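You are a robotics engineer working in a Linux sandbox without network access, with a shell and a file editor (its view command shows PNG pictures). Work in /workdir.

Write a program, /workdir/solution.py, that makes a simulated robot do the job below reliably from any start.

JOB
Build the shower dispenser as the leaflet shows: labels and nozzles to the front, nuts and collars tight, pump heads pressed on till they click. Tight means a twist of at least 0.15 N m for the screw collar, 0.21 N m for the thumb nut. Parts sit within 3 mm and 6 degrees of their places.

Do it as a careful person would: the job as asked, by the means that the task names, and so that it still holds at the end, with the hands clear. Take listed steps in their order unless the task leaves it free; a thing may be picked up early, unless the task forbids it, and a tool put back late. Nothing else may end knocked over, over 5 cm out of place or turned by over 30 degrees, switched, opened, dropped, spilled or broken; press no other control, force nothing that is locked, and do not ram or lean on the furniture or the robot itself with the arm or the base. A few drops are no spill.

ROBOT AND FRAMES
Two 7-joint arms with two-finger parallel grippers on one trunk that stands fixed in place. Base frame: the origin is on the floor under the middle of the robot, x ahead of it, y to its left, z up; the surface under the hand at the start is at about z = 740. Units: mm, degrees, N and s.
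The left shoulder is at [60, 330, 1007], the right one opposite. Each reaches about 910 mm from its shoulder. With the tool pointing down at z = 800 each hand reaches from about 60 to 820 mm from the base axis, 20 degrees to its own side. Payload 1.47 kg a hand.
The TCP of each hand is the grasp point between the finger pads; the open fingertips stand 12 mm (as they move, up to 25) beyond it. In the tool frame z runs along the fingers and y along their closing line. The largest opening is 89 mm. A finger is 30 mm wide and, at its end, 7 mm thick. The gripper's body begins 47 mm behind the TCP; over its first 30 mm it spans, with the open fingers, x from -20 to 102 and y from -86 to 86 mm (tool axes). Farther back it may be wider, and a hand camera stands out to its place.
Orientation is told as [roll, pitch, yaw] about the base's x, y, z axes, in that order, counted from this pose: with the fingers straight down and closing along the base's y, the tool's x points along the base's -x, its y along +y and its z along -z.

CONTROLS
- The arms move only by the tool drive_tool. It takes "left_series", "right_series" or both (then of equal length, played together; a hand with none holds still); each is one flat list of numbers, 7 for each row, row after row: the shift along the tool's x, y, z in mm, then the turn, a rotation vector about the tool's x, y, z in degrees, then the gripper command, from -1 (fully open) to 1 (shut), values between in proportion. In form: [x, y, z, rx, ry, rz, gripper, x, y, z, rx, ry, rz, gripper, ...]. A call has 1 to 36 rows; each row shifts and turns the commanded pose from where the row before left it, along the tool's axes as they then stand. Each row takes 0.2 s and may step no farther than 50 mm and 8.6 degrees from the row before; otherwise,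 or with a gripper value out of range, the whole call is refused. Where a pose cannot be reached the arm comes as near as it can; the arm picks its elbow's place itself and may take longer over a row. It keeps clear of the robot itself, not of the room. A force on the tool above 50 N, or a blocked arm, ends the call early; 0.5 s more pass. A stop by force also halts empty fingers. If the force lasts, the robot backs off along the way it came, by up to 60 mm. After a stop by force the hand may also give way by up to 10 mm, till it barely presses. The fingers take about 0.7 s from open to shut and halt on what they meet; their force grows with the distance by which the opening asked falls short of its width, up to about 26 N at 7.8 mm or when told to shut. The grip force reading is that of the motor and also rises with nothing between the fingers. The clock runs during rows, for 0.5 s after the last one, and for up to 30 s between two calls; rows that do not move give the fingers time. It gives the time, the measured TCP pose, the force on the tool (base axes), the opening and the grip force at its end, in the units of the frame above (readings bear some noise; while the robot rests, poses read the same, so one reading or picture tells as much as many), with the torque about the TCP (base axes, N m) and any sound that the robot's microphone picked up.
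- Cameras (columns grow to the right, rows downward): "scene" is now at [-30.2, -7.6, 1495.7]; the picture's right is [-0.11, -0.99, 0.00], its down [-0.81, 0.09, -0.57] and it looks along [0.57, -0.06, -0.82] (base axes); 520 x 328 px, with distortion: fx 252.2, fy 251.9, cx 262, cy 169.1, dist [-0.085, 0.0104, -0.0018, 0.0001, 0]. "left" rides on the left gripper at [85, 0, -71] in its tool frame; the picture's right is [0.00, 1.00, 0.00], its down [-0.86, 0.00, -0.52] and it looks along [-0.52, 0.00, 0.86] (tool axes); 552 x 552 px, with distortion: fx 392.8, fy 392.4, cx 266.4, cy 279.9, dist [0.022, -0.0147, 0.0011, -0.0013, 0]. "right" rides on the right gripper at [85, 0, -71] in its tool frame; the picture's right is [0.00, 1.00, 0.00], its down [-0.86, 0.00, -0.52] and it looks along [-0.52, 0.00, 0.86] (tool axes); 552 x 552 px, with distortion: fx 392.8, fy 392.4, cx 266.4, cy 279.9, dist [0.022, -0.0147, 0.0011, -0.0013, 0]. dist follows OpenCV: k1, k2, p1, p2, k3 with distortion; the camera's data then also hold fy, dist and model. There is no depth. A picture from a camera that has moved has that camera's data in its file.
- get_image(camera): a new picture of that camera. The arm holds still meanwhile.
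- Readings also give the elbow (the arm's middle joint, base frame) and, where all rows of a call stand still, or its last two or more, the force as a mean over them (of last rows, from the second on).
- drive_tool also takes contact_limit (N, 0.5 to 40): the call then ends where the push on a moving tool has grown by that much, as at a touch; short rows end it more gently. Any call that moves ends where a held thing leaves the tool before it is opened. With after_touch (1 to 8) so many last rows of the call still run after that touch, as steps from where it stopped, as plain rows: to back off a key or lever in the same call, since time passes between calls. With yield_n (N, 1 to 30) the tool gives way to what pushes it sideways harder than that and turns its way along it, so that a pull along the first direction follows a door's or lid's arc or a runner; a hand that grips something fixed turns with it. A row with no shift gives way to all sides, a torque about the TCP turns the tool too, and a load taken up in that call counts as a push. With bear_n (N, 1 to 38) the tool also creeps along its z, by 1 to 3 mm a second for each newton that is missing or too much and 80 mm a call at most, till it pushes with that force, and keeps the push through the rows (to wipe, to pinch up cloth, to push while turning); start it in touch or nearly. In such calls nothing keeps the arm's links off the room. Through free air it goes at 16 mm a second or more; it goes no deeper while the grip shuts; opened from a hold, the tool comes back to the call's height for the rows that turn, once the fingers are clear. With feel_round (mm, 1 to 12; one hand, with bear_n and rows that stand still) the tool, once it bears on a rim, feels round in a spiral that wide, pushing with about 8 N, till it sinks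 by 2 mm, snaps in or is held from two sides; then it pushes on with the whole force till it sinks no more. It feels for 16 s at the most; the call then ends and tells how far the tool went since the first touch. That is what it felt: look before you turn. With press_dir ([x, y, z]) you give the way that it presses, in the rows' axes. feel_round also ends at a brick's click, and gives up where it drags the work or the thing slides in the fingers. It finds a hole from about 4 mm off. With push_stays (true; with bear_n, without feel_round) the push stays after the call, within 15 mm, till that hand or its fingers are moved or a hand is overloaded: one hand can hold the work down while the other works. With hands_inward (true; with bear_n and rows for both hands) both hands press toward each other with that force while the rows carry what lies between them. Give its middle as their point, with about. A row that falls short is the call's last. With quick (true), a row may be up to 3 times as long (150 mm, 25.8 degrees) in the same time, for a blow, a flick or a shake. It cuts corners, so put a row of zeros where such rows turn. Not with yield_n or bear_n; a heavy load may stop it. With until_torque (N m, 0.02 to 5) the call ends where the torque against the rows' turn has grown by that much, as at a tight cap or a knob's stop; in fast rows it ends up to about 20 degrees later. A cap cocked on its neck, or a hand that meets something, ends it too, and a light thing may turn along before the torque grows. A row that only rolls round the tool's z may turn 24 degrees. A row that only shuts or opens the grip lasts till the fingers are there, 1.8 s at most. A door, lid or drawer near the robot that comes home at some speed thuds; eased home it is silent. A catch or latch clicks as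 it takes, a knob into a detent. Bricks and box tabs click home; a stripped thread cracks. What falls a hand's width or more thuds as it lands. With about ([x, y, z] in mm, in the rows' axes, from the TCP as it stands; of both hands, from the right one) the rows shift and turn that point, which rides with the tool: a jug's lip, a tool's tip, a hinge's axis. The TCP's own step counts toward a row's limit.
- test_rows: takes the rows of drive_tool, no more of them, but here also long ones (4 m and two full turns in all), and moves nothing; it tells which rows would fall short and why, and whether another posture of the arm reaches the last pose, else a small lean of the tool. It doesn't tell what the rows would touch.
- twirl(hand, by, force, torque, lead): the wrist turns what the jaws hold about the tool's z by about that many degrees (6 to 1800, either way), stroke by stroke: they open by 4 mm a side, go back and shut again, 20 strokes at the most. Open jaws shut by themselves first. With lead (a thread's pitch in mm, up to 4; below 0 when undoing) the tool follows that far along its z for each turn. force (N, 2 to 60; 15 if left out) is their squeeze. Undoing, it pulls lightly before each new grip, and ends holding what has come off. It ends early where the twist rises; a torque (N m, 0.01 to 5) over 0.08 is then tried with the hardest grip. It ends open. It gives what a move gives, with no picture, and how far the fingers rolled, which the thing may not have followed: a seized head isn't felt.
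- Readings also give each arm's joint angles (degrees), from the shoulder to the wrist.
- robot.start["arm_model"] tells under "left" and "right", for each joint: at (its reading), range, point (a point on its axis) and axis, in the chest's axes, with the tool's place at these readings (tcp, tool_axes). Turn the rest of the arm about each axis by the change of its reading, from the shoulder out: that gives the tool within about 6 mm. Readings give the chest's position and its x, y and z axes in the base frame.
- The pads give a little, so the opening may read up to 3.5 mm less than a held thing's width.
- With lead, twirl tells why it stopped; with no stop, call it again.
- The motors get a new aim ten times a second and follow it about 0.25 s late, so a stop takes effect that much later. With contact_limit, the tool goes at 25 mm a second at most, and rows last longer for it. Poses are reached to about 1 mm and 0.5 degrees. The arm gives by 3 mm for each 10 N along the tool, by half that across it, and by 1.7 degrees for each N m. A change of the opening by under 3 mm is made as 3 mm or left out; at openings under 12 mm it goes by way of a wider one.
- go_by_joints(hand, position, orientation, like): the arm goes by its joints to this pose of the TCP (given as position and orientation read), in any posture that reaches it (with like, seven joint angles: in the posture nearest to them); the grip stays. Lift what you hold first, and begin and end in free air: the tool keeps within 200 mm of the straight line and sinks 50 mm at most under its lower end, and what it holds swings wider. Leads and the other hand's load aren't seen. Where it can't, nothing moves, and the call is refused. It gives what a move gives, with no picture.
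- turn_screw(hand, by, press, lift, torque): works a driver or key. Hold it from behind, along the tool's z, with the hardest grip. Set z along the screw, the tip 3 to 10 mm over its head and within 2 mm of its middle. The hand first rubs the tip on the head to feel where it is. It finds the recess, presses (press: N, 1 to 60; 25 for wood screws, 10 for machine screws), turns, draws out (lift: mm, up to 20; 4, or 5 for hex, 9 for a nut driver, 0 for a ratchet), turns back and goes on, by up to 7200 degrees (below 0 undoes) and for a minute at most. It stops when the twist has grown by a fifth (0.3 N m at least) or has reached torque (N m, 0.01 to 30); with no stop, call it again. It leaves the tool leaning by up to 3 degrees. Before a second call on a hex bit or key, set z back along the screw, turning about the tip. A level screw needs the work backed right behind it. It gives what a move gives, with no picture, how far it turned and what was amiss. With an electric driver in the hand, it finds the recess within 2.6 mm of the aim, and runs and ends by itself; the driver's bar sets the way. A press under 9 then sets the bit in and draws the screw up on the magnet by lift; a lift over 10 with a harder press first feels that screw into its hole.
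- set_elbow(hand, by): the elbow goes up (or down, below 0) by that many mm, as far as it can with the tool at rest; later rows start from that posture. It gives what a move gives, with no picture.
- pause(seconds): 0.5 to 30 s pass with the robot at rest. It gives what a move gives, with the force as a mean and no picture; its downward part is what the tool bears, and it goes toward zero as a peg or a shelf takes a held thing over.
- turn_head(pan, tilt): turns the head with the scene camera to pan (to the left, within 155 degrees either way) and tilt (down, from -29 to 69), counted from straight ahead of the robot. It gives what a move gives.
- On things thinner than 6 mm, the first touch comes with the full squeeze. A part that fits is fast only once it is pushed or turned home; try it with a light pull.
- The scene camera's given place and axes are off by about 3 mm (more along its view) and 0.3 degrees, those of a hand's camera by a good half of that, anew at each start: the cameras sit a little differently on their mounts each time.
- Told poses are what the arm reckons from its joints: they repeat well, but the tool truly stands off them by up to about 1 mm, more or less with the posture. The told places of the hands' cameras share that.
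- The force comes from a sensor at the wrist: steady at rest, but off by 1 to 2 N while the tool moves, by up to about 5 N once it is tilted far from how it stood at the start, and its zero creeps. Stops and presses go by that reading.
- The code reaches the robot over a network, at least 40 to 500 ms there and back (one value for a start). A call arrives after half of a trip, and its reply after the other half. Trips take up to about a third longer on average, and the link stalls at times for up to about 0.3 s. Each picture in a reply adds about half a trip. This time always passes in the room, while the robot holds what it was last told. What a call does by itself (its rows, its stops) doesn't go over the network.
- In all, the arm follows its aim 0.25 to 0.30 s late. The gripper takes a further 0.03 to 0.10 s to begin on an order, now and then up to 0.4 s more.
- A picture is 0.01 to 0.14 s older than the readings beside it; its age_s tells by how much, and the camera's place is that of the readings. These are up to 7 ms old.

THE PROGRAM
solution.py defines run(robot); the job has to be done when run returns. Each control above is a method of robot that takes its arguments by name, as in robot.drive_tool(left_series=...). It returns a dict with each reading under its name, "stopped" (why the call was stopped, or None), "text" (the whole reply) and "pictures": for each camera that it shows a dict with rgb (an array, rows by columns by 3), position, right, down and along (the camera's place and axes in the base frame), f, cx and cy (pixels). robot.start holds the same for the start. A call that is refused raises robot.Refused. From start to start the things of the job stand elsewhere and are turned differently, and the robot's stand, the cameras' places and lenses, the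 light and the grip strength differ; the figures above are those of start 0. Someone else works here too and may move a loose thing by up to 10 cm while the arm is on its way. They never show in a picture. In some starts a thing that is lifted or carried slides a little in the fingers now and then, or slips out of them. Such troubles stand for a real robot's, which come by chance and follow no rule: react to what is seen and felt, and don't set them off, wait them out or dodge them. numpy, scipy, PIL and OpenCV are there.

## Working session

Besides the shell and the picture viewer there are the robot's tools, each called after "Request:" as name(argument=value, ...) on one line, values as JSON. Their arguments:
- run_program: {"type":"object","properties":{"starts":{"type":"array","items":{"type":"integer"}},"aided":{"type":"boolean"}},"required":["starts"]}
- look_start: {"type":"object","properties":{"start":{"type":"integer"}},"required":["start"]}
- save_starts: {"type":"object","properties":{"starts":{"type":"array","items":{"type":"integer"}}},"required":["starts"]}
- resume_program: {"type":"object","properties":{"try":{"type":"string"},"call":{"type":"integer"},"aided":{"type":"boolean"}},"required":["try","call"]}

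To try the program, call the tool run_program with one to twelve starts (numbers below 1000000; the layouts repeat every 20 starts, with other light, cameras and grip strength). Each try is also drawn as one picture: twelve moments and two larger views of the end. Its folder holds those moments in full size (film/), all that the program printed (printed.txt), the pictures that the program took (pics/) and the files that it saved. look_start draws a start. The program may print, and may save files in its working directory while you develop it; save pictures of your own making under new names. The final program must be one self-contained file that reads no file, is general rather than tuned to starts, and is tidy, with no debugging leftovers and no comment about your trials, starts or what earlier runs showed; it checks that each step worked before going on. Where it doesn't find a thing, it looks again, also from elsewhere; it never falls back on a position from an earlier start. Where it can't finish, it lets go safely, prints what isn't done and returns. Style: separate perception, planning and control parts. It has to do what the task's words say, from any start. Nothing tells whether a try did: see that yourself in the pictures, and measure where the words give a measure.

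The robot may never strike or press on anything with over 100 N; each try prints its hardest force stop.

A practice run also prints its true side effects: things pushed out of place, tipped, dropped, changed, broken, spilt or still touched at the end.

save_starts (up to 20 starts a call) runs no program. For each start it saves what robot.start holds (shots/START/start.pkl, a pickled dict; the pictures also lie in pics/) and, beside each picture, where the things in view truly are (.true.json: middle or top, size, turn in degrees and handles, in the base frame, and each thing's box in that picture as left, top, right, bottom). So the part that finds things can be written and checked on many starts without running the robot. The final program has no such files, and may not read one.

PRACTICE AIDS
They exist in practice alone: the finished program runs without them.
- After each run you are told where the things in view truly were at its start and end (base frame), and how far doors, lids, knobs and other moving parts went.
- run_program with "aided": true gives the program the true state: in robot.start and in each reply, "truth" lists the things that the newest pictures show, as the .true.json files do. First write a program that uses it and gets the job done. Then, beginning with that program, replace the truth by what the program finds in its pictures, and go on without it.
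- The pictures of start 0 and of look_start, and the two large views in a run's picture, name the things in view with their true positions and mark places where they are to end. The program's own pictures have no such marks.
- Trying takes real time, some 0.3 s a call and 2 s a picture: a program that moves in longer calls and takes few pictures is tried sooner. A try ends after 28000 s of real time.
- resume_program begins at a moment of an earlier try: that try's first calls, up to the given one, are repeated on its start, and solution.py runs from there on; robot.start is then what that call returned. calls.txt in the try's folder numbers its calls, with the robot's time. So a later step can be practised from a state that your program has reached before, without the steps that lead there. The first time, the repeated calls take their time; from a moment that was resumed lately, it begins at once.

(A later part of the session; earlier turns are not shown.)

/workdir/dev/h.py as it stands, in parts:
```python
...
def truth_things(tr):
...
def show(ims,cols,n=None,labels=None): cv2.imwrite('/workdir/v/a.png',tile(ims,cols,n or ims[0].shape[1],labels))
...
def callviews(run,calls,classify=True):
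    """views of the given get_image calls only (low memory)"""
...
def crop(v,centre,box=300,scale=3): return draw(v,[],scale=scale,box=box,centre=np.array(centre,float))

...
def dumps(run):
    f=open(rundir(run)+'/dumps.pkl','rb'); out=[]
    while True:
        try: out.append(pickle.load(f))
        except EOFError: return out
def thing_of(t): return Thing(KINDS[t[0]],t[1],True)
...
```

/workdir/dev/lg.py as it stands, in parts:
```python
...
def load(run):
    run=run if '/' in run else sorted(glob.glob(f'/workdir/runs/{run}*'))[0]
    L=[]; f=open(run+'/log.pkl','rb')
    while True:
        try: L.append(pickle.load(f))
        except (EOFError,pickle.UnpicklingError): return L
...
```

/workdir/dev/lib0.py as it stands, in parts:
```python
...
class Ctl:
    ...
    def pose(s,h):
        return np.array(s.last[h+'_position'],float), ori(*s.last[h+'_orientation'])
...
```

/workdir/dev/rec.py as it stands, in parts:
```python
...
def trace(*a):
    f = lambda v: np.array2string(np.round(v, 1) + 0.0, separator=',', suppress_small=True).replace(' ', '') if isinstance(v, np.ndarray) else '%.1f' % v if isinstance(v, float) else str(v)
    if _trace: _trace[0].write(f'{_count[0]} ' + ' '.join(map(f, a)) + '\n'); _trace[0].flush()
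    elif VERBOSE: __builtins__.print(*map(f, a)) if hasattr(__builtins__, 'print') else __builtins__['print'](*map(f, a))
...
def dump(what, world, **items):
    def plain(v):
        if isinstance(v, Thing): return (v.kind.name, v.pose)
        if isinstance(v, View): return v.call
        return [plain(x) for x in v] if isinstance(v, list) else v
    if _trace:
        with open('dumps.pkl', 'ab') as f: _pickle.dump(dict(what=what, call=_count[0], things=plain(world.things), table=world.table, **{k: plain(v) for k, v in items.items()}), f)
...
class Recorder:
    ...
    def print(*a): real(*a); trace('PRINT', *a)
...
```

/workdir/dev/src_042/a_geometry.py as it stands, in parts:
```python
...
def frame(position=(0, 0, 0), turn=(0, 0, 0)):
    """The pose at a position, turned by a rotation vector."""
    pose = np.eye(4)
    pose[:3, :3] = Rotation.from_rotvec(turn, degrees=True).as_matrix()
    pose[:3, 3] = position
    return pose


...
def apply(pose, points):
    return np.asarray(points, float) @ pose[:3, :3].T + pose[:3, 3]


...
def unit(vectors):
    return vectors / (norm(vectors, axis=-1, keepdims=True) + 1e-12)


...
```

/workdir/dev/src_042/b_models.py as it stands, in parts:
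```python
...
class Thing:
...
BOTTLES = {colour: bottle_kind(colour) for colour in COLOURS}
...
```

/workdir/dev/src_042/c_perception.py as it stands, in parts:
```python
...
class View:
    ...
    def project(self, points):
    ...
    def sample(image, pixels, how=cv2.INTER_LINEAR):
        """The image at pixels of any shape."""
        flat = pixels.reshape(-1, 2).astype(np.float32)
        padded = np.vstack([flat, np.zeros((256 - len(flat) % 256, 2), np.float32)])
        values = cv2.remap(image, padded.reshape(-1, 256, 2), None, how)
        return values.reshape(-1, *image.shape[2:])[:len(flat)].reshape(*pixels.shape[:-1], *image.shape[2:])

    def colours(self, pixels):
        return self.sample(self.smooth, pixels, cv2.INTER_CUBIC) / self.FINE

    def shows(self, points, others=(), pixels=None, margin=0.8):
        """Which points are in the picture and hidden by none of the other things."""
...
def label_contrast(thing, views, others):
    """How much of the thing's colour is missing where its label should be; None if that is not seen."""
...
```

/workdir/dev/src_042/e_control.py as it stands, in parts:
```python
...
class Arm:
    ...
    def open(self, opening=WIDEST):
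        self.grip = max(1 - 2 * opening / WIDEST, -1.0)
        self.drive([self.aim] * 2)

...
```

View /workdir/runs/042_start71/film.png

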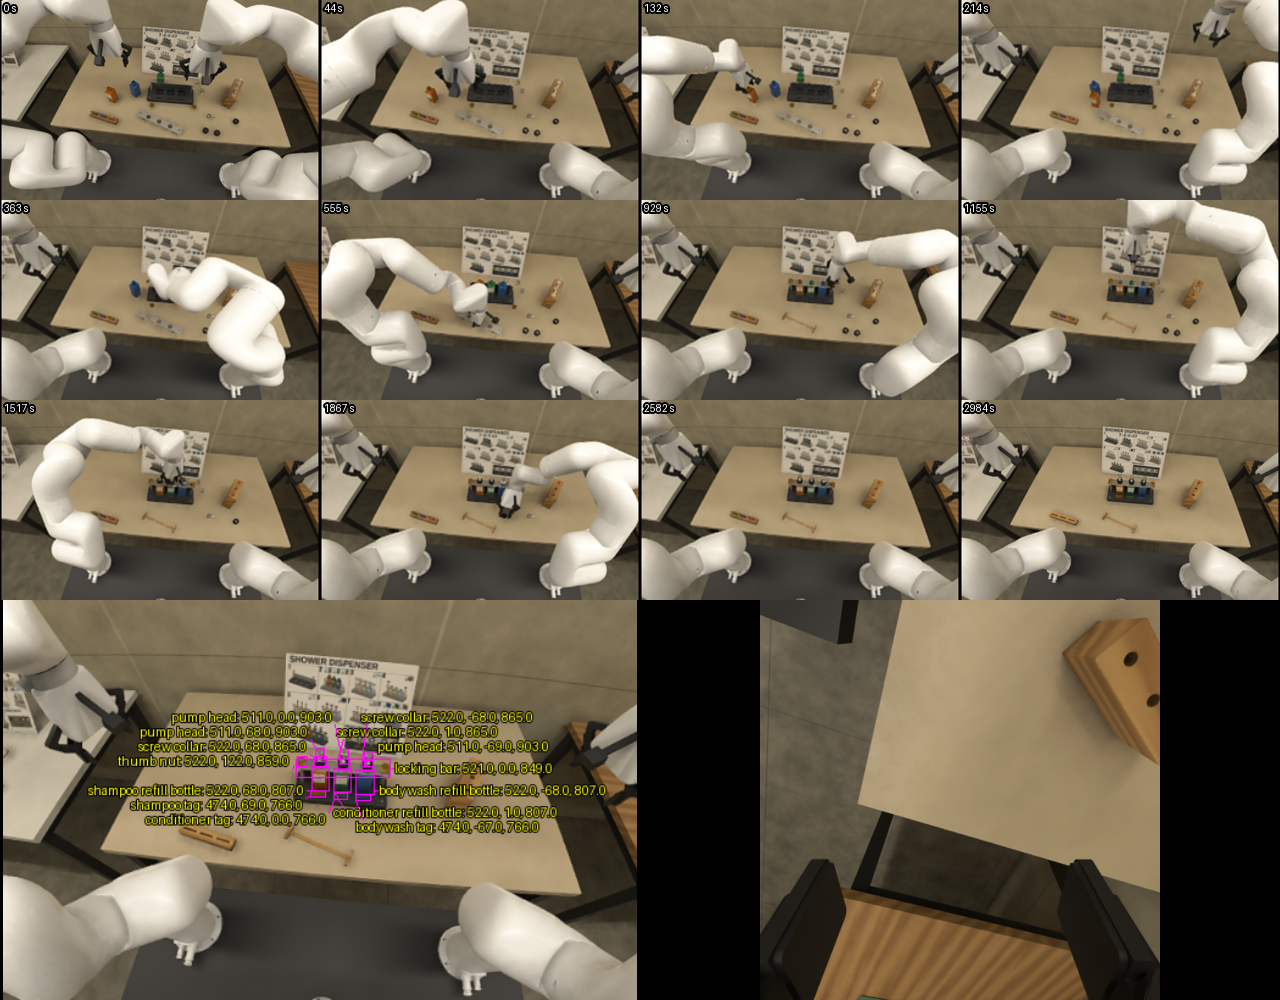

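```bash
cd /workdir; grep -n "def find_label" -B45 -A45 src/c_perception.py; cat dev/h.py | head -120; sed -n 150,400p runs/042_start71/trace.txt | grep -v "sight\|route\|held\|built\| on "
```

```text
423-        yield Thing(thing.kind, frame(thing.centre, 14 * axis) @ frame(-thing.centre) @ thing.pose)
424-
425-
426-def place_of(thing, places):
427-    """The one of the places that a thing is at, whichever way up it seems to be; None if it is at none."""
428-    return next((place for place in places if norm(thing.centre - place.centre) < 9), None)
429-
430-
431-def judged(thing, views, others, spread, reaches):
432-    """Fits a guessed thing to the pictures. Gives its merit, from 0 to 1, and the thing."""
433-    others = [other for other in others if other is not thing]
434-    fit = fit_thing(thing, views, others, spread, reaches)
435-    fitted, support = Thing(thing.kind, fit.pose), fit.support
436-    if reaches is CLOSE_REACHES and fit.count:
437-        fits = [fit_thing(fitted, [view], others, (0.3, 0.3, 0.3, 0, 0, 0), (3, 2)) for view in views]
438-        support = sum(one.support * one.count for one in fits) / max(sum(one.count for one in fits), 1)
439-    colour = colour_match(fitted, views, others) * (1 - colour_spill(fitted, views, others, 1 - support))
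440-    sunk = (thing.foot if -5.5 < fitted.foot - thing.foot < 4 else max(fitted.foot, TABLE)) - fitted.foot
441-    merit = support * colour * min(fit.count / 40, 1) * np.interp(sunk, (1.5, 5), (1, 0.6))
442-    return merit, Thing(thing.kind, raised(fit.pose, sunk))
443-
444-
445-def ranked(guesses, views, others, spread, reaches=FAR_REACHES):
446-    """The guessed things, fitted to the pictures, with their merits, the best first."""
447-    return sorted((judged(guess, views, others, spread, reaches) for guess in guesses), key=lambda entry: -entry[0])
448-
449-
450-def label_contrast(thing, views, others):
451-    """How much of the thing's colour is missing where its label should be; None if that is not seen."""
452-    label, best, contrast = thing.kind.label, 2.5e-4, None
453-    for view in views:
454-        way = view.eye - apply(thing.pose, label.printed.mean(0))
455-        facing = -unit(way) @ thing.pose[:3, 0]
456-        patches = [apply(thing.pose, points) for points in (label.printed, label.bare)]
457-        patches = [view.project(points[view.shows(points, others)]) for points in patches]
458-        worth = facing / norm(way) * len(patches[0]) / len(label.printed)
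459-        if facing > 0.15 and len(patches[0]) >= 15 and len(patches[1]) >= 7 and worth > best:
460-            tones = [view.sample(view.tones["bare " + thing.kind.tone], pixels).mean() for pixels in patches]
461-            colours = [view.colours(pixels).mean(0) for pixels in patches]
462-            inside, outside = (tone * np.ptp(colour) / colour.max() for tone, colour in zip(tones, colours))
463-            if tones[1] > 130:
464-                best, contrast = worth, 1 - inside / outside
465-    return contrast
466-
467-
468:def find_label(thing, views, others):
469-    """Turns a thing's frame to its label, if that can be told. If not, gives the sides to look at."""
470-    kind, others = thing.kind, [other for other in others if other is not thing]
471-    facing = max((thing.pose @ alike for alike in kind.alike), key=lambda pose: pose[0, 0] - 2 * pose[2, 0])
472-    poses = [facing @ frame(kind.centre, np.multiply(kind.label.axis, turn)) @ frame(-kind.centre)
473-             for turn in (0, 90, 180, 270)]
474-    sides = [label_contrast(Thing(kind, pose), views, others) for pose in poses]
475-    trace("label", sides)  #DEV
476-    unseen = [pose for pose, side in zip(poses, sides) if side is None]
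477-    contrasts = [side or 0.0 for side in sides]
478-    if max(contrasts) > kind.label.contrast:
479-        thing.pose, thing.front_known = poses[int(np.argmax(contrasts))], True
480-    elif len(unseen) == 1:
481-        thing.pose, thing.front_known = unseen[0], True
482-    return [] if thing.front_known else [-pose[:3, 0] for pose in unseen or poses]
483-
484-
485-class World:
486-    """The things on the table, as the pictures have shown them."""
487-
488-    AREA = ((120, 1000), (-780, 780))
489-    ENOUGH = 0.2                    # the merit from which a thing counts as seen
490-    SURE = 0.3                      # the same in close pictures
491-    PLAIN = 0.6                     # the merit of a thing in plain view
492-    LEVEL = (6, 6, 0, 0, 0, 8)      # the spread of a guess at a thing that rests on something level
493-    ANYHOW = (5, 5, 5, 8, 8, 8)     # and at one that may lean on something
494-
495-    def __init__(self, views):
496-        self.things = []
497-        level = Slice(views, [], 0, self.AREA)
498-        bare = cv2.morphologyEx(np.uint8(level.tone("table")[0] > 0.75), cv2.MORPH_OPEN, np.ones((15, 15)))
499-        _, labels, stats, _ = cv2.connectedComponentsWithStats(bare)
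500-        corners = level.points[labels == 1 + stats[1:, cv2.CC_STAT_AREA].argmax()]
501-        self.table = ConvexHull(corners[:, :2]).equations
502-
503-    def of(self, kind):
504-        return [thing for thing in self.things if thing.kind is kind]
505-
506-    def besides(self, *things):
507-        return [other for other in self.things if other not in things]
508-
509-    def forget(self, thing):
510-        self.things = self.besides(thing)
511-
512-    def inside_table(self, points):
513-        """How far the points are within the table's edges."""
import sys,glob,pickle,time,os; sys.path.insert(0,'/workdir/dev')
from lg import load,pics,tile,bgr
exec(''.join(open(f).read() for f in sorted(glob.glob('/workdir/src/[a-z]_*.py'))+['/workdir/dev/rec.py']))
np.set_printoptions(suppress=True,precision=2,linewidth=170)
def tool_of(r,h): return tool_frame(r[h+'_position'],*r[h+'_orientation'])
def hand_view(pic,tool,mount,w):
    v=View(pic,tool@mount).without(tool,finger_hulls(round(w))); v.tool=tool; v.w=w; return v
_S=None
def survey(s):
    global _S
    _S=_S or pickle.load(open('/workdir/dev/set.pkl','rb')); d=_S[s]
    M={h:camera_mount([p['pic'] for p in d['pics'] if p['hand']==h][:6]) for h in SIDE}
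    V=[View(p['pic']) if p['hand']=='scene' else hand_view(p['pic'],tool_of(p['r'],p['hand']),M[p['hand']],p['r'][p['hand']+'_gripper_width']) for p in d['pics']]
    for v,p in zip(V,d['pics']): v.camera=p['hand']
    for c in ('scene','left','right'):
        W=[v for v in V if v.camera==c]; tab=table_colour(W)
        for v in W: v.classify(tab)
    return V,truth_things(d['truth'])
def truth_things(tr):
    out=[]; C={'shampoo':'orange','conditioner':'green','body':'blue'}
    for t in tr:
        n=t['name']; c=C.get(n.split()[0]); x,y,z=t['centre']; yaw=t['yaw']+90
        k=BOTTLES[c] if 'bottle' in n else TAGS[c] if n.endswith(' tag') else {'locking bar':BAR,'thumb nut':NUT,'screw collar':COLLAR,'pump head':HEAD,'pump insert':INSERT}.get(n)
        if k is None: continue
        T=frame((x,y,t['foot_top_z'][0]),(0,0,yaw))
        if k is HEAD: T=T@frame((10.5,0,0))
        if k is BAR: T[2,3]=t['centre'][2]-2.2
        th=Thing(k,T); th.t=t; out.append(th)
    return out
def oldviews(run):
    return [hand_view(l['pic'],l['tool'],l['mount'],l['w']) for l in pickle.load(open(sorted(glob.glob(f'/workdir/runs/{run}*'))[0]+'/views.pkl','rb'))]
def draw(view,things,others=(),scale=3,box=None,gain=1.4,mask=False,centre=None,flip=True):
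    im=(255*(view.smooth[...,::-1]/64/255.)**(1/gain)).astype(np.uint8)
    if mask: im=np.where(view.open[...,None]>0,im,(im//2+np.array([90,0,0],np.uint8)))
    im=cv2.resize(im,None,fx=scale,fy=scale,interpolation=cv2.INTER_CUBIC)
    for t in things:
        E=visible_edges(t,view,[o for o in list(others)+list(things) if o is not t])
        for p in (view.project(apply(t.pose,E[:,:3]))+0.5)*scale-0.5: cv2.circle(im,(int(p[0]*16),int(p[1]*16)),14,(0,0,255),-1,cv2.LINE_AA,4)
    if box:
        c=(view.project(things[0].centre if centre is None else centre)+.5)*scale; im=cv2.getRectSubPix(im,(box,box),(float(c[0]),float(c[1])))
    return im[::-1,::-1].copy() if flip else im
def show(ims,cols,n=None,labels=None): cv2.imwrite('/workdir/v/a.png',tile(ims,cols,n or ims[0].shape[1],labels))
def pz(T): return np.r_[T[:3,3],turn_of(T)]
def calib(make,p0,cases,steps,spread,rounds=4,reach=3,sig=0.6,verbose=True):
    """cases: list of [pose, views, others]"""
    p=np.array(p0,float); steps=np.array(steps,float)
    def cost(k):
        tot=0;n=0
        for pose,views,others in cases:
            for v in views:
                E=visible_edges(Thing(k,pose),v,others)
                if not len(E): continue
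                E=moved_edges(pose,E); px,ac,st=find_edges(v,E,reach); m=((v.project(E[:,:3])-px)*ac).sum(1)
                tot+=(np.minimum(st/5,1)*(np.exp(-.5*(m/sig)**2)+.3*np.exp(-.5*(m/(4*sig))**2))).sum(); n+=len(m)
        return tot/n
    for r in range(rounds):
        k=make(*p)
        for c in cases: c[0]=fit_thing(Thing(k,c[0]),c[1],c[2],spread,(max(reach,3),2,2)).pose
        best=cost(k)
        for i in np.flatnonzero(steps):
            for sgn in (1,-1):
                moved=False
                for _ in range(8):
                    q=p.copy(); q[i]+=sgn*steps[i]; c=cost(make(*q))
                    if c<=best: break
                    p,best,moved=q,c,True
                if moved: break
        if verbose: print(r,round(best,3),p)
        if r%2: steps/=2
    return p

PAL={'table':(140,180,200),'pale':(255,255,255),'dark':(0,0,0),'wood':(30,70,130),'brass':(0,230,230),'orange':(0,120,255),'green':(0,200,0),'blue':(255,60,0)}
def toneimg(t): return np.clip(sum(t[k][...,None]/255.*np.array(c) for k,c in PAL.items()),0,255).astype(np.uint8)

def runviews(run,classify=True):
    L=load(run); M={h:camera_mount([p['pic'] for p in pics(L) if p['hand']==h][:6]) for h in SIDE}; V=[]
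    for p in pics(L):
        v=View(p['pic']) if p['hand']=='scene' else hand_view(p['pic'],tool_of(p['r'],p['hand']),M[p['hand']],p['r'][p['hand']+'_gripper_width'])
        v.camera=p['hand']; v.call=p['i']; v.truth=p['truth']; V.append(v)
    if classify:
        for c in {v.camera for v in V}:
            W=[v for v in V if v.camera==c]; tab=table_colour(W[:6])
            for v in W: v.classify(tab)
    return V

KINDS={k.name:k for k in [BASE,LEAFLET,BAR,NUT,INSERT,COLLAR,HEAD,STAND,RACK,BAR_REST,*BOTTLES.values(),*TAGS.values()]}
def found_world(s):
    th,table=pickle.load(open('/workdir/dev/found.pkl','rb'))[s]; W=World.__new__(World); W.table=table; W.things=[Thing(KINDS[n],p,True) for n,p in th]; return W

def topview(things,centre,half=150,n=470,tools=()):
    im=np.full((n,n,3),225,np.uint8); k=n/2/half
    def P(p): return np.int32(np.c_[n/2-(p[:,1]-centre[1])*k,n/2-(p[:,0]-centre[0])*k])
    S=sorted([(apply(t.pose,s.corners),s.tone) for t in things for s in t.kind.solids],key=lambda a:a[0][:,2].max())
    for c,tone in S:
        h=cv2.convexHull(P(c)); cv2.fillConvexPoly(im,h,PAL.get(tone,(150,150,150)) if tone!='dark' else (70,70,70)); cv2.polylines(im,[h],True,(0,0,0),1)
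    for T,hulls in tools:
        for h in hulls: cv2.polylines(im,[cv2.convexHull(P(apply(T,h.corners)))],True,(0,0,255),1)
    return im

def state_world():
    th,table=pickle.load(open('/workdir/dev/state.pkl','rb')); W=World.__new__(World); W.table=table; W.things=[Thing(KINDS[n],p,True) for n,p in th]; return W

def callviews(run,calls,classify=True):
    """views of the given get_image calls only (low memory)"""
    f=open(rundir(run)+'/log.pkl','rb'); first={'left':[],'right':[]}; want={}; i=-1; last=None
    while i<max(calls):
        try: n,kw,r=pickle.load(f)
        except EOFError: break
        i+=1
        if n=='get_image' and kw['camera'] in first:
            h=kw['camera']; item=(r['pictures'][h],tool_of(last,h),last[h+'_gripper_width'])
            if len(first[h])<6: first[h].append(item)
            if i in calls: want[i]=(h,item)
        elif isinstance(r,dict) and 'left_position' in r: last=r
    M={h:camera_mount([p[0] for p in first[h]]) for h in SIDE if first[h]}
    C={h:table_colour([hand_view(p[0],p[1],M[h],p[2]) for p in first[h]]) for h in M}
    out={}
    for i,(h,p) in want.items():
        v=hand_view(p[0],p[1],M[h],p[2]); v.camera=h; v.call=i; v.mount=M[h]
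        if classify: v.classify(C[h])
601 width 32.8 [0.6,-0.1,-0.5,0.,0.,0.]
603 gripped 0.85 [-0.3,0.,0.5] [0.1,0.,0.,0.,0.,0.]
613 touch h=6.3 [-0.6,-0.2] [-0.8,0.7,0.] 
614 twirl the twist at the wrist rose to the torque asked for 711.0 886.7 
617 confirm 1.00 66 [-0.7,-0.6,0.5,0.,0.,0.]
621 PLAN collar of the green bottle left 0.0 [279.3,-274.4,748.] 0.0 tilt 0.0
636 width 32.8 [0.2,-0.4,-0.4,-0.2,0.,-0.1]
638 gripped 0.85 [-0.4,0.,0.4] [-0.1,0.,0.,0.,0.,0.]
656 touch h=6.1 [-0.4,0.] [-0.4,1.,0.2] 
657 twirl the twist at the wrist rose to the torque asked for 717.0 885.5 
660 confirm 0.89 65 [0.,-0.4,1.1,0.,0.,0.]
664 PLAN collar of the blue bottle right 0.1 [360.6,-394.4,748.] 0.0 tilt 0.0
677 width 32.8 [-0.2,0.1,0.1,0.1,0.1,0.]
679 gripped 0.85 [0.,0.,0.1] [0.1,0.,0.,0.,0.,0.]
742 seek screw collar 69.3 [407.9,-88.4,748.] 0.0
766 identify screw collar [(69, 180, 748), (69, 180, 748), (69, 180, 748), (65, 0, 748)] [(69, 179, 748), (69, 179, 748), (69, 179, 748)]
766 survey 23 []
767 RELAY screw collar right 12.4 [407.8,-88.7,748.] 180.0 [358.2,-90.,757.3] 94.0
791 width 32.8 [-0.4,-0.4,-0.1,0.1,0.,-0.1]
793 gripped 0.80 [-0.1,-0.1,-1.5] [0.2,-0.1,0.,0.,0.,4.]
834 identify screw collar [(80, 89, 756), (72, 89, 756), (72, 89, 756), (63, 93, 756)] [(81, 90, 756), (81, 90, 756), (72, 89, 756)]
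835 PLAN collar of the blue bottle right 20.8 [365.6,-88.9,756.3] 90.0 tilt -55.0
856 width 32.8 [0.1,0.,0.,-0.1,0.,-0.1]
858 gripped 1.00 [0.,0.,-0.5] [-0.1,-0.1,0.,0.,0.,0.]
880 touch h=8.7 [0.1,-0.9] [0.9,-2.4,-3.1] 
881 touch h=8.7 [0.2,-1.2] [0.9,-2.9,-2.8] 
882 felt None
882 touch h=8.3 [-1.5,-2.5] [-0.6,-2.6,5.6] 
893 touch h=8.2 [0.1,-3.6] [1.,-2.5,-3.3] 
894 touch h=8.2 [0.2,-3.9] [0.8,-2.9,-2.8] 
895 felt None
895 touch h=8.0 [-3.4,-6.1] [8.,-1.2,2.9] 
907 touch h=30.3 [0.8,3.4] [0.9,-2.2,-3.8] 
908 touch h=12.5 [0.7,3.6] [0.7,-2.6,-3.5] 
909 felt None
909 touch h=12.2 [0.,4.4] [1.,-4.8,5.] 
919 touch h=9.8 [0.3,0.3] [0.9,-2.6,-3.6] 
920 touch h=8.5 [-0.4,-0.2] [1.1,-2.7,-3.] 
921 felt None
921 touch h=8.4 [-2.7,-2.2] [0.1,-1.3,2.2] 
928 PRINT Trouble: the collar of the blue bottle has shifted too far in the fingers.
999 survey 23 []
1000 PLAN collar of the blue bottle right 20.3 [364.7,-89.,756.3] 89.9 tilt -55.0
1024 width 32.8 [-0.2,-0.7,0.,-0.1,0.3,-0.3]
1026 gripped 0.97 [0.1,0.,-0.1] [0.1,-0.1,0.,0.,0.,0.1]
1042 touch h=11.6 [1.4,0.8] [0.7,-1.1,-4.5] 
1043 touch h=11.3 [2.4,0.9] [0.6,-1.,-4.9] 
1044 felt None
1044 touch h=6.3 [0.9,0.1] [-2.1,3.8,0.3] 
1052 twirl the twist at the wrist rose to the torque asked for 720.0 885.2 
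1055 confirm 0.89 53 [-0.4,1.5,0.,0.,0.,0.]
1059 PLAN head of the orange bottle right 0.0 [557.6,-205.2,749.2] 0.0 tilt 0.0
1073 width 22.0 [-0.1,-0.1,-0.4,0.1,0.1,0.1]
1075 gripped 0.84 [-0.1,0.,0.3] [0.2,0.,0.,0.,0.,-0.8]
1090 touch h=6.2 [0.1,0.4] [0.1,-0.8,-2.5] 
1091 touch h=-0.5 [1.5,1.3] [-2.3,-2.9,13.7] snap
1095 confirm 0.73 157 [-0.1,-0.1,-0.5,0.,0.,3.4]
1099 PLAN head of the green bottle right 0.4 [380.4,-247.1,749.2] 0.0 tilt 0.0
1122 width 22.0 [0.,-0.5,-0.5,0.3,-0.1,-0.1]
1124 gripped 0.79 [0.,-0.4,0.5] [0.,-0.1,0.,0.,0.,-0.7]
1139 touch h=7.0 [0.7,0.4] [-0.3,-1.,-2.7] 
1140 touch h=-0.1 [1.,0.2] [-0.1,-0.6,-3.6] snap
1144 confirm 0.77 153 [0.6,0.1,-0.5,0.,0.,1.2]
1148 PLAN head of the blue bottle right 1.7 [623.1,-179.6,749.2] 0.0 tilt 0.0
1172 width 22.0 [0.,-0.8,-0.2,-0.1,-0.4,0.2]
1174 gripped 0.83 [-0.5,0.,0.4] [-0.1,-0.1,0.,0.,0.,-0.3]
1190 touch h=6.6 [0.7,-0.1] [-0.4,-0.5,-2.2] 
1191 touch h=-0.3 [0.7,-0.3] [-0.3,-0.2,-3.1] snap
1195 confirm 0.78 152 [0.2,-0.3,-0.6,0.,0.,-1.7]
1199 PLAN orange tag left 11.4 [297.2,322.7,765.] 0.0 tilt -32.0
1218 width 42.0 [-0.4,0.,0.6,-0.4,-0.1,0.]
1220 gripped 0.86 [-0.1,0.,-0.3] [-0.3,0.,0.,0.,0.,0.]
1240 touch h=0.1 [-0.3,0.1] [-0.5,1.3,1.] 
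1244 confirm 0.92 107 [-0.1,0.2,0.4,0.,0.,0.]
1248 PLAN green tag left 11.4 [319.7,430.4,765.] 0.0 tilt -32.0
1271 width 42.0 [-0.4,0.2,-0.1,0.1,-0.4,0.]
1273 gripped 0.93 [-0.2,0.,-0.5] [-0.5,0.,0.,0.,0.,0.]
1296 touch h=0.3 [-0.1,-0.3] [-0.8,1.2,0.3] 
1300 confirm 0.93 107 [-0.2,-0.6,0.3,0.,0.,0.]
1304 PLAN blue tag left 5.9 [308.5,376.6,765.] 0.0 tilt -32.0
1327 width 42.0 [-0.1,0.7,0.4,0.4,-0.2,0.2]
1329 gripped 0.72 [0.1,0.,0.] [-0.2,0.,0.,0.,0.,0.]
1348 touch h=15.6 [0.9,-1.] [-1.1,1.2,0.1] 
1349 touch h=15.3 [0.5,-1.3] [-1.1,1.3,0.3] 
1355 touch h=16.7 [-2.,-0.2] [-0.7,1.,0.3] 
1356 touch h=16.5 [-2.2,-1.] [-0.8,1.2,0.6] 
1368 touch h=16.6 [2.,-0.1] [-0.4,1.4,0.4] 
1369 touch h=16.3 [2.4,-0.8] [-0.5,1.1,0.2] 
1375 touch h=16.5 [-2.7,-0.3] [-0.7,1.5,0.4] 
1376 touch h=16.6 [-2.9,-0.7] [-0.8,1.3,1.] 
1382 touch h=16.5 [3.7,0.1] [-0.6,1.3,0.3] 
1383 touch h=16.4 [3.9,-0.9] [-1.,1.2,0.7] 
1392 touch h=15.2 [0.,-0.7] [-0.7,0.9,0.1] 
1393 touch h=14.8 [-0.2,-1.] [-1.3,1.2,-0.1] 
1402 touch h=14.7 [-1.,0.6] [-0.9,1.1,0.] 
1403 touch h=0.5 [-1.1,0.5] [-0.7,-0.3,0.9] 
1407 confirm 0.87 107 [-0.3,-0.1,0.4,0.,0.,0.]
1426 confirm 0.77 298 [-0.2,-0.3,0.7,0.,0.,-1.]
1442 confirm 0.76 300 [-0.2,0.2,1.,0.,0.,0.4]
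1458 confirm 0.81 301 [-0.8,0.1,0.9,0.,0.,1.5]
```

```bash
cd /workdir; sed -n 120,200p dev/h.py; grep -n "get_image" runs/042_start71/calls.txt | awk '{print $1,$2,$3,$4,$5}' | sed -n 1,70p | tr '\n' ';'; grep -n "Label\|label" src/b_models.py; sed -n '/^def bottle/,/^def /p' src/b_models.py; cat dev/rec.py
```

```text
        if classify: v.classify(C[h])
        out[i]=v
    return out
def crop(v,centre,box=300,scale=3): return draw(v,[],scale=scale,box=box,centre=np.array(centre,float))

def rundir(run):
    return '/workdir/runs/'+run if os.path.isdir('/workdir/runs/'+run) else sorted(glob.glob(f'/workdir/runs/{run}*'))[0]
def dumps(run):
    f=open(rundir(run)+'/dumps.pkl','rb'); out=[]
    while True:
        try: out.append(pickle.load(f))
        except EOFError: return out
def thing_of(t): return Thing(KINDS[t[0]],t[1],True)
def case(run,call,what):
    d=[d for d in dumps(run) if d['call']==call and d['what']==what][-1]
    W=World.__new__(World); W.table=d['table']; W.things=[thing_of(t) for t in d['things']]
    V=callviews(run,d['far']+d.get('views',[])); d=dict(d,W=W,far=[V[i] for i in d['far']],views=[V[i] for i in d.get('views',[])],special=[thing_of(t) for t in d['special']])
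    if 'rough' in d: d['rough']=thing_of(d['rough'])
    else: d['kind']=KINDS[d['kind']]
    return d
def tonecrop(v,p,box=260,scale=2):
    c=(v.project(np.array(p,float))+.5)*scale; im=cv2.resize(toneimg(v.tones),None,fx=scale,fy=scale); return cv2.getRectSubPix(im,(box,box),(float(c[0]),float(c[1])))[::-1,::-1]
def nearest_views(V,p,n):
    V=sorted([v for v in V if v.shows(np.array([p],float))[0]],key=lambda v:norm(v.eye-p))[:n]
    return V+[V[-1]]*(n-len(V))

def settled(kind,pose):
    """the rest that a thing let go at this pose falls into"""
    up=pose[2,:3]; best=max((r.pose@a for r in kind.rests if not r.above for a in kind.alike),key=lambda p:p[2,:3]@up)
    d=pose[:3,:3]@best[2,:3]; ax=np.cross(d,UP); ang=np.degrees(np.arctan2(norm(ax),d[2])); c=apply(pose,kind.centre)
    P=frame(c,unit(ax)*ang)@frame(-c)@pose
    return raised(P,TABLE-apply(P,kind.corners)[:,2].min())
10:10 19.0 s get_image ;14:14 24.0 s get_image ;18:18 29.1 s get_image ;22:22 34.5 s get_image ;26:26 39.6 s get_image ;30:30 44.6 s get_image ;37:37 56.1 s get_image ;41:41 61.0 s get_image ;45:45 66.0 s get_image ;49:49 71.3 s get_image ;53:53 76.4 s get_image ;57:57 81.3 s get_image ;61:61 88.7 s get_image ;68:68 128.1 s get_image ;72:72 132.2 s get_image ;79:79 141.3 s get_image ;84:84 147.2 s get_image ;96:96 168.3 s get_image ;100:100 173.4 s get_image ;104:104 178.5 s get_image ;108:108 183.9 s get_image ;112:112 188.9 s get_image ;116:116 193.9 s get_image ;123:123 205.4 s get_image ;127:127 210.4 s get_image ;131:131 215.5 s get_image ;135:135 220.8 s get_image ;139:139 225.7 s get_image ;143:143 230.7 s get_image ;151:151 263.4 s get_image ;159:159 278.1 s get_image ;167:167 293.0 s get_image ;177:177 320.1 s get_image ;183:183 326.2 s get_image ;190:190 335.5 s get_image ;195:195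 341.3 s get_image ;206:206 355.5 s get_image ;209:209 358.7 s get_image ;214:214 367.5 s get_image ;224:224 388.1 s get_image ;230:230 394.1 s get_image ;234:234 400.6 s get_image ;238:238 405.5 s get_image ;246:246 424.9 s get_image ;249:249 428.0 s get_image ;255:255 438.4 s get_image ;263:263 456.3 s get_image ;273:273 473.5 s get_image ;276:276 476.7 s get_image ;279:279 482.2 s get_image ;282:282 486.1 s get_image ;290:290 503.1 s get_image ;293:293 506.2 s get_image ;298:298 514.9 s get_image ;307:307 534.9 s get_image ;313:313 540.8 s get_image ;320:320 550.0 s get_image ;326:326 556.7 s get_image ;335:335 570.0 s get_image ;341:341 576.0 s get_image ;350:350 588.9 s get_image ;359:359 606.9 s get_image ;365:365 612.6 s get_image ;372:372 621.6 s get_image ;379:379 628.8 s get_image ;389:389 642.4 s get_image ;395:395 648.3 s get_image ;406:406 814.1 s get_image ;415:415 831.1 s get_image ;420:420 835.9 s get_image ;75:class Label:
91:    label: Label = None
187:    label = Label(grid([-23], np.linspace(-13, 13, 7), np.linspace(53, 83, 7)),
191:    return Kind(colour + " bottle", [body, neck], rests, [(ring(6.6, (0, 0, 122), 1), UP)], holds, label=label)
247:    label = Label(grid([-2], across, (26, 27, 28, 29)), grid([-2], across, (20, 21, 34, 35)), (1, 0, 0), 0.25)
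259:    return Kind(colour + " tag", [plate], rests, [], holds, 180, label, swings=True)
def bottle_kind(colour):
    body = Solid((23, 23), 4, [(1, 0), (0, 1), (0, 96.5), (3.5, 100)], colour, step=3)
    neck = cylinder(12, 100, 122, colour, (0, 0.7), step=2)
    rests = [Rest((5, 94), 90, slack=8), Rest((23, 40), 360, (0, 90), 5)]
    label = Label(grid([-23], np.linspace(-13, 13, 7), np.linspace(53, 83, 7)),
                  grid([-23], np.linspace(-16, 16, 7), (30, 36, 42, 92, 94)), UP, 0.8)
    holds = (grasps(46, (0, 0, 86), (10,), (0, 90, 180, 270), shifts=(0, -7, 7))
             + grasps(46, (0, 0, 52), (8,), (0, 90, 180, 270), (90, -90), (0, -25, 25), firm=False))
    return Kind(colour + " bottle", [body, neck], rests, [(ring(6.6, (0, 0, 122), 1), UP)], holds, label=label)


def bar_kind():


# ---- development recorder (never part of the final file)
import pickle as _pickle, time as _time
DEBUG = []
_trace = []; _count = [0]
def trace(*a):
    f = lambda v: np.array2string(np.round(v, 1) + 0.0, separator=',', suppress_small=True).replace(' ', '') if isinstance(v, np.ndarray) else '%.1f' % v if isinstance(v, float) else str(v)
    if _trace: _trace[0].write(f'{_count[0]} ' + ' '.join(map(f, a)) + '\n'); _trace[0].flush()
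    elif VERBOSE: __builtins__.print(*map(f, a)) if hasattr(__builtins__, 'print') else __builtins__['print'](*map(f, a))
VERBOSE = False
def dump(what, world, **items):
    def plain(v):
        if isinstance(v, Thing): return (v.kind.name, v.pose)
        if isinstance(v, View): return v.call
        return [plain(x) for x in v] if isinstance(v, list) else v
    if _trace:
        with open('dumps.pkl', 'ab') as f: _pickle.dump(dict(what=what, call=_count[0], things=plain(world.things), table=world.table, **{k: plain(v) for k, v in items.items()}), f)
def change(a, b, axes=None):
    R = np.eye(3) if axes is None else axes[:3, :3]
    return np.r_[(b - a)[:3, 3] @ R, turn_of(b @ inv(a)) @ R]
class Recorder:
    def __init__(s, robot):
        s.robot = robot; s.Refused = robot.Refused; s.start = robot.start; s.file = open('log.pkl', 'wb')
        _trace.append(open('trace.txt', 'w'))
        s.put('start', {}, robot.start)
    def put(s, name, kw, r):
        if isinstance(r, dict):
            r = dict(r)
            if r.get('pictures'): r['pictures'] = {k: dict(p, rgb=np.asarray(p['rgb'])) for k, p in r['pictures'].items()}
            if r.get('heard') and 'snap' not in str(r['heard']): trace('HEARD', r['heard'])
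        _pickle.dump((name, kw, r), s.file); s.file.flush()
    def __getattr__(s, name):
        def call(**kw):
            _count[0] += 1
            try: r = getattr(s.robot, name)(**kw)
            except s.Refused as e:
                s.put(name, kw, 'REFUSED ' + str(e)); trace('REFUSED', name, e); raise
            for p in (r.get('pictures') or {}).values(): p['call'] = _count[0]
            s.put(name, kw, r); return r
        return call
_run = run
def run(robot):
    global print
    real = print
    def print(*a): real(*a); trace('PRINT', *a)
    _run(Recorder(robot))
```

```bash
cd /workdir; cat > dev/l1.py <<'E'
from h import *
run='042_start71'
calls=[96,100,104,108,112,116,123,127,131,135,139,143,263]
V=callviews(run,calls+[298])
d=[d for d in dumps(run)][0]
things=[thing_of(t) for t in d['things']]
b=[t for t in things if t.kind is BOTTLES['blue']][0]
o=Thing(BOTTLES['orange'],frame((425.6,206.2,740)))
others=[t for t in things if t is not b]
kind=b.kind
facing = max((b.pose @ alike for alike in kind.alike), key=lambda pose: pose[0, 0] - 2 * pose[2, 0])
poses = [facing @ frame(kind.centre, np.multiply(kind.label.axis, turn)) @ frame(-kind.centre) for turn in (0, 90, 180, 270)]
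for p in poses: print(-p[:3,0])
ims=[];lab=[]
for c in calls:
    v=V[c]
    print(c,v.eye,[label_contrast(Thing(kind,p),[v],others) for p in poses])
    if v.shows(np.array([b.centre]))[0]: ims.append(crop(v,b.centre,300,2)); lab.append(str(c))
ims.append(crop(V[298],(523,-67,800),300,1));lab.append('298')
show(ims,4,labels=lab)
E
cd dev; OMP_NUM_THREADS=1 python l1.py; grep -h " label " ../runs/04[02]_start*/trace.txt | sed 's/np.float64//g' | python -c "
import sys,re
vals=[]
for l in sys.stdin:
    v=[float(x) for x in re.findall(r'\((-?[\d.e-]+)\)',l)]
    vals+=v
import numpy as np
print(np.round(sorted(vals),2).tolist())"
```

```text
[-0.82  0.57 -0.  ]
[-0.57 -0.82 -0.  ]
[ 0.82 -0.57 -0.  ]
[ 0.57  0.82 -0.  ]
96 [ 220.14  321.2  1152.79] [np.float64(-0.006076911398504192), None, None, None]
100 [ 388.04  327.32 1152.14] [np.float64(-0.1566426536011889), None, None, None]
104 [ 558.14  326.82 1152.54] [None, None, None, None]
108 [ 554.29  108.39 1153.28] [None, None, None, None]
112 [ 384.79  109.31 1152.98] [None, np.float64(-0.0018986068670459044), None, None]
116 [ 214.19  110.21 1152.88] [None, np.float64(-1.2482963434694558), None, None]
123 [ 217.88 -319.61 1148.59] [None, None, None, None]
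127 [ 385.91 -327.23 1148.84] [None, None, None, None]
131 [ 555.31 -327.53 1149.04] [None, None, None, None]
135 [ 552.81 -109.96 1149.2 ] [None, None, None, None]
139 [ 383.11 -109.56 1149.2 ] [None, None, None, None]
143 [ 213.51 -109.36 1148.8 ] [None, np.float64(-0.15552493194526584), None, None]
263 [ 608.71  241.11 1003.43] [None, None, np.float64(0.8292500997106105), None]
[-1.25, -1.25, -0.48, -0.31, -0.28, -0.18, -0.17, -0.17, -0.17, -0.12, -0.12, -0.1, -0.1, -0.1, -0.09, -0.09, -0.08, -0.08, -0.08, -0.08, -0.08, -0.08, -0.07, -0.07, -0.06, -0.06, -0.06, -0.06, -0.06, -0.06, -0.06, -0.05, -0.05, -0.05, -0.05, -0.05, -0.05, -0.05, -0.05, -0.05, -0.05, -0.05, -0.05, -0.05, -0.05, -0.05, -0.05, -0.04, -0.04, -0.04, -0.04, -0.04, -0.04, -0.04, -0.03, -0.03, -0.03, -0.03, -0.03, -0.03, -0.03, -0.03, -0.03, -0.03, -0.03, -0.03, -0.03, -0.02, -0.02, -0.02, -0.02, -0.02, -0.02, -0.02, -0.02, -0.02, -0.02, -0.02, -0.02, -0.02, -0.02, -0.02, -0.02, -0.02, -0.02, -0.02, -0.02, -0.02, -0.02, -0.02, -0.02, -0.02, -0.02, -0.02, -0.02, -0.02, -0.02, -0.02, -0.02, -0.02, -0.02, -0.02, -0.01, -0.01, -0.01, -0.01, -0.01, -0.01, -0.01, -0.01, -0.01, -0.01, -0.01, -0.01, -0.01, -0.01, -0.01, -0.01, -0.01, -0.01, -0.01, -0.01, -0.01, -0.01, -0.01, -0.01, -0.01, -0.01, -0.01, -0.01, -0.01, -0.01, -0.01, -0.01, -0.01, -0.01, -0.01, -0.01, -0.01, -0.01, -0.0, -0.0, -0.0, -0.0, -0.0, -0.0, -0.0, -0.0, -0.0, -0.0, -0.0, -0.0, -0.0, -0.0, -0.0, -0.0, -0.0, -0.0, -0.0, -0.0, -0.0, -0.0, -0.0, -0.0, -0.0, -0.0, -0.0, -0.0, -0.0, -0.0, -0.0, -0.0, -0.0, -0.0, 0.0, 0.0, 0.0, 0.0, 0.0, 0.0, 0.0, 0.0, 0.0, 0.0, 0.0, 0.0, 0.0, 0.0, 0.0, 0.0, 0.0, 0.0, 0.0, 0.0, 0.0, 0.0, 0.0, 0.0, 0.0, 0.0, 0.0, 0.0, 0.01, 0.01, 0.01, 0.01, 0.01, 0.01, 0.01, 0.01, 0.01, 0.01, 0.01, 0.01, 0.01, 0.01, 0.01, 0.01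, 0.01, 0.01, 0.01, 0.01, 0.01, 0.02, 0.02, 0.02, 0.02, 0.03, 0.03, 0.03, 0.03, 0.04, 0.04, 0.1, 0.13, 0.14, 0.19, 0.29, 0.39, 0.44, 0.46, 0.55, 0.57, 0.65, 0.72, 0.74, 0.8, 0.8, 0.83, 0.93, 0.94, 0.96, 0.98, 0.99, 1.0, 1.0, 1.0, 1.0, 1.0, 1.0, 1.0, 1.0, 1.0, 1.0, 1.0, 1.0, 1.0, 1.0, 1.0, 1.0, 1.0, 1.0, 1.0, 1.0, 1.0, 1.0, 1.0, 1.0, 1.0, 1.0, 1.0, 1.0, 1.0, 1.0, 1.0, 1.0, 1.0, 1.0, 1.0, 1.0, 1.0, 1.0, 1.0, 1.0, 1.0, 1.0, 1.0, 1.0, 1.0, 1.0, 1.0, 1.0, 1.0, 1.0, 1.0, 1.0, 1.0, 1.0, 1.0, 1.0, 1.0, 1.0, 1.0, 1.0, 1.0, 1.0, 1.0, 1.0]
```

View /workdir/v/a.png

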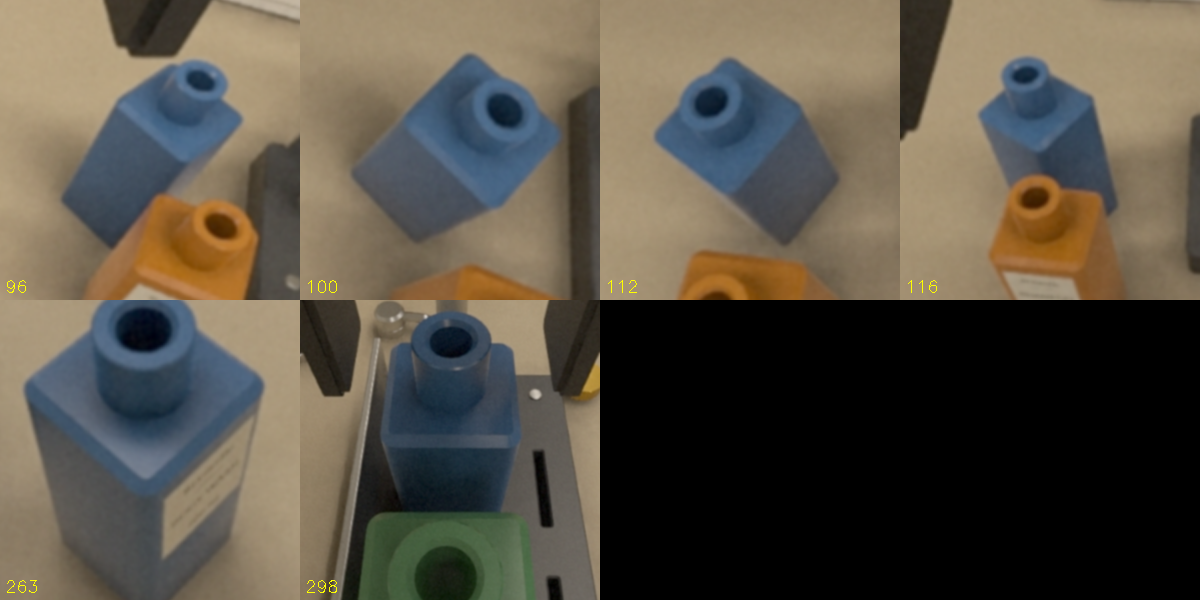

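```bash
cd /workdir; cat > dev/l2.py <<'E'
from h import *
import re
S=pickle.load(open('/workdir/dev/set.pkl','rb'))
T={s:truth_things(S[s]['truth']) for s in S}; del S
rows=[]
runs=sorted(glob.glob('/workdir/runs/04[02]_start*'))[int(sys.argv[1])::2]
for rd in runs:
    run=os.path.basename(rd); s=int(run.split('start')[1])%20
    tr=open(rd+'/trace.txt').read().splitlines()
    imgs=[int(l.split()[0]) for l in open(rd+'/calls.txt') if 'get_image' in l]
    first=int(tr[0].split()[0]); survey=[c for c in imgs if c<first]
    close={c:[] for c in BOTTLES}; pend=[]
    for l in tr:
        w=l.split()
        if w[1]=='label': pend.append(int(w[0]))
        if w[1]=='PLAN':
            if w[3]=='bottle' and not close[w[2]] and pend:
                close[w[2]]=[c for c in imgs if pend[0]<c<=pend[-1]]
                pos=np.array(eval(w[6].replace('.,',',').replace('.]',']')))
                t=[t for t in T[s] if t.kind is BOTTLES[w[2]]]
                if not t or norm(t[0].centre-pos)>8: close[w[2]]=[]
            pend=[]
    V=callviews(run,survey+sum(close.values(),[]))
    for col,kind in BOTTLES.items():
        b=[t for t in T[s] if t.kind is kind]
        if not b: continue
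        b=b[0]; others=[t for t in T[s] if t is not b]
        for c in survey+close[col]:
            if c not in V: continue
            view=V[c]
            for turn in (0,90,180,270):
                th=Thing(kind,b.pose@frame(turn=(0,0,turn))); label=kind.label
                way=view.eye-apply(th.pose,label.printed.mean(0)); facing=-unit(way)@th.pose[:3,0]
                P=[apply(th.pose,p) for p in (label.printed,label.bare)]
                P=[view.project(p[view.shows(p,others)]) for p in P]
                if facing>0.15 and len(P[0])>=15 and len(P[1])>=7:
                    worth=facing/norm(way)*len(P[0])/len(label.printed)
                    tones=[view.sample(view.tones['bare '+col],p).mean() for p in P]
                    cols=[view.colours(p).mean(0) for p in P]
                    rows.append(dict(run=run,col=col,call=c,close=c in close[col],turn=turn,facing=facing,worth=worth,tones=tones,cols=cols,n=[len(p) for p in P]))
    print(run,len(rows),flush=True)
pickle.dump(rows,open(f'/workdir/dev/lab{sys.argv[1]}.pkl','wb'))
E
cd dev; (OMP_NUM_THREADS=1 python l2.py 0 & OMP_NUM_THREADS=1 python l2.py 1; wait) | tail -4; cd ..; grep -n "def colours" -A8 src/c_perception.py; grep -n "def classify" -A45 src/c_perception.py; sed -n 72,83p src/b_models.py; sed -n 240,260p src/b_models.py
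```

```text
042_start75 220
042_start76 236
042_start77 247
042_start78 259
74:    def colours(self, pixels):
75-        return self.sample(self.smooth, pixels, cv2.INTER_CUBIC) / self.FINE
76-
77-    def shows(self, points, others=(), pixels=None, margin=0.8):
78-        """Which points are in the picture and hidden by none of the other things."""
79-        pixels = self.project(points) if pixels is None else pixels
80-        seen = self.sample(self.open, pixels, cv2.INTER_NEAREST) > 0
81-        index = np.flatnonzero(seen)
82-        u, v = pixels[index].T
101:    def classify(self, table):
102-        """Works out, for each pixel, how likely each tone is. A label counts to the colour round it."""
103-        logs = np.log((self.smooth / np.float32(self.FINE) + 6) / (np.float32(table) + 6))
104-        colour = np.dstack([logs[..., 0] - logs[..., 1], logs[..., 2] - logs[..., 1], logs[..., 1]])
105-        odds = {}
106-        for tone, (mean, spread) in TONES.items():
107-            away = (((colour - np.float32(mean)) / np.float32(spread)) ** 2).sum(2)
108-            odds[tone] = (1 + away / 8) ** -5.5 / np.float32(np.prod(spread) ** 0.5)
109-        total = sum(odds.values())
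110-        odds["paper"] = total - odds["table"] - odds["wood"]
111-        odds["chrome"] = odds["pale"] + odds["dark"] / 2
112-        self.tones = {tone: np.uint8(np.clip(255 * value / total, 0, 255)) for tone, value in odds.items()}
113-        for tone in COLOURS:
114-            bare, around = self.tones[tone], np.zeros_like(self.open)
115-            for patch in cv2.findContours(np.uint8(bare > 128), cv2.RETR_EXTERNAL, cv2.CHAIN_APPROX_SIMPLE)[0]:
116-                cv2.fillConvexPoly(around, cv2.convexHull(patch), 1)
117-            self.tones["bare " + tone], self.tones[tone] = bare, np.maximum(bare, around * self.tones["pale"])
118-        self.tones["orange"] = cv2.add(self.tones["orange"], self.tones.pop("glaring orange"))
119-
120-
121-def table_colour(views):
122-    """The colour of the table in a camera's pictures: most of what they show of it is bare."""
123-    points = grid(np.arange(330, 700, 8), np.arange(-500, 500, 8), [TABLE])
124-    return np.median(np.vstack([view.colours(view.project(points[view.shows(points)])) for view in views]), 0)
125-
126-
127-def visible_edges(thing, view, others):
128-    """The edge rows of a thing, in its own frame, that the view should show."""
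129-    eye, solids = apply(inv(thing.pose), view.eye), thing.kind.solids
130-    groups = [(solid.edges(eye), solid) for solid in solids]
131-    groups += [(rows[unit(eye - rows[:, :3]) @ normal > 0.25], None) for rows, normal in thing.kind.marks]
132-    kept = []
133-    for rows, owner in groups:
134-        points = rows[:, :3] + (0 if owner else 3) * unit(eye - rows[:, :3])
135-        for solid in solids:
136-            if solid is not owner:
137-                seen = ~solid.hides(eye, points, 0.1)
138-                rows, points = rows[seen], points[seen]
139-        kept.append(rows)
140-    rows = np.vstack(kept)
141-    return rows[view.shows(apply(thing.pose, rows[:, :3]), others)] if len(rows) else rows
142-
143-
144-def find_edges(view, rows, reach):
145-    """Looks across each edge row for the picture's edge. Gives pixels, normals and strengths."""
146-    pixels = view.project(rows[:, :3])


@dataclass
class Label:
    """Print on a thing's front."""
    printed: np.ndarray     # points on it
    bare: np.ndarray        # points beside it
    axis: tuple             # quarter turns about this axis leave the thing's shape about the same
    contrast: float         # at least this much of the thing's colour is missing on the print


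@dataclass(eq=False)
                        both_ways(60, 75, 90, 105, 120), both_ways(0, 6, 11.5, 12.6), 4, False)
    return Kind("pump head", solids, rests, [(ring(4.2, (0, 0, 0), 1, 12), DOWN)], holds)


def tag_kind(colour):
    plate = Solid((1.8, 21), 1, [(0.5, 0), (0, 0.5), (0, 39.7), (0.15, 39.9)], colour, creases=(2, 3), step=2)
    across = np.linspace(-15, 15, 21)
    label = Label(grid([-2], across, (26, 27, 28, 29)), grid([-2], across, (20, 21, 34, 35)), (1, 0, 0), 0.25)
    holds = (grasps(42, (0, 0, 34), (7, 4), (0,), (-40, -32, -25, 35, 45, 55), (0, -5, 5))
             + grasps(42, (-0.9, 0, 38), (0,), (0,), (75, 67, 58), (-15,), 2)
             + grasps(42, (-0.9, 0, 20), (0,), (0,), (90,), both_ways(0, 12, 24), 8, False)
             + grasps(42, (0, 0, 20), (4,), (0,), (30, 50, 70, 110), both_ways(0, 8, 16), 8, False))
    for quarter, width in enumerate((42, 40, 42, 40)):
        about_middle = frame((0, 0, 20), (90 * quarter, 0, 0))
        moving = grasps(width, (0, 0, 14), (7,), (0,), both_ways(20, 45, 65), (0,), 9, False)
        for height in (17, 5, -8):
            moving += grasps(width, (-0.9, 0, height), (0,), (0,), (70, 58, 45), (-15,), 9, False)
        holds += [replace(grasp, hold=about_middle @ grasp.hold) for grasp in moving]
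    rests = [Rest((2,), 90, (0, 90), 40), Rest((8, 33), 180)]
    return Kind(colour + " tag", [plate], rests, [], holds, 180, label, swings=True)
```

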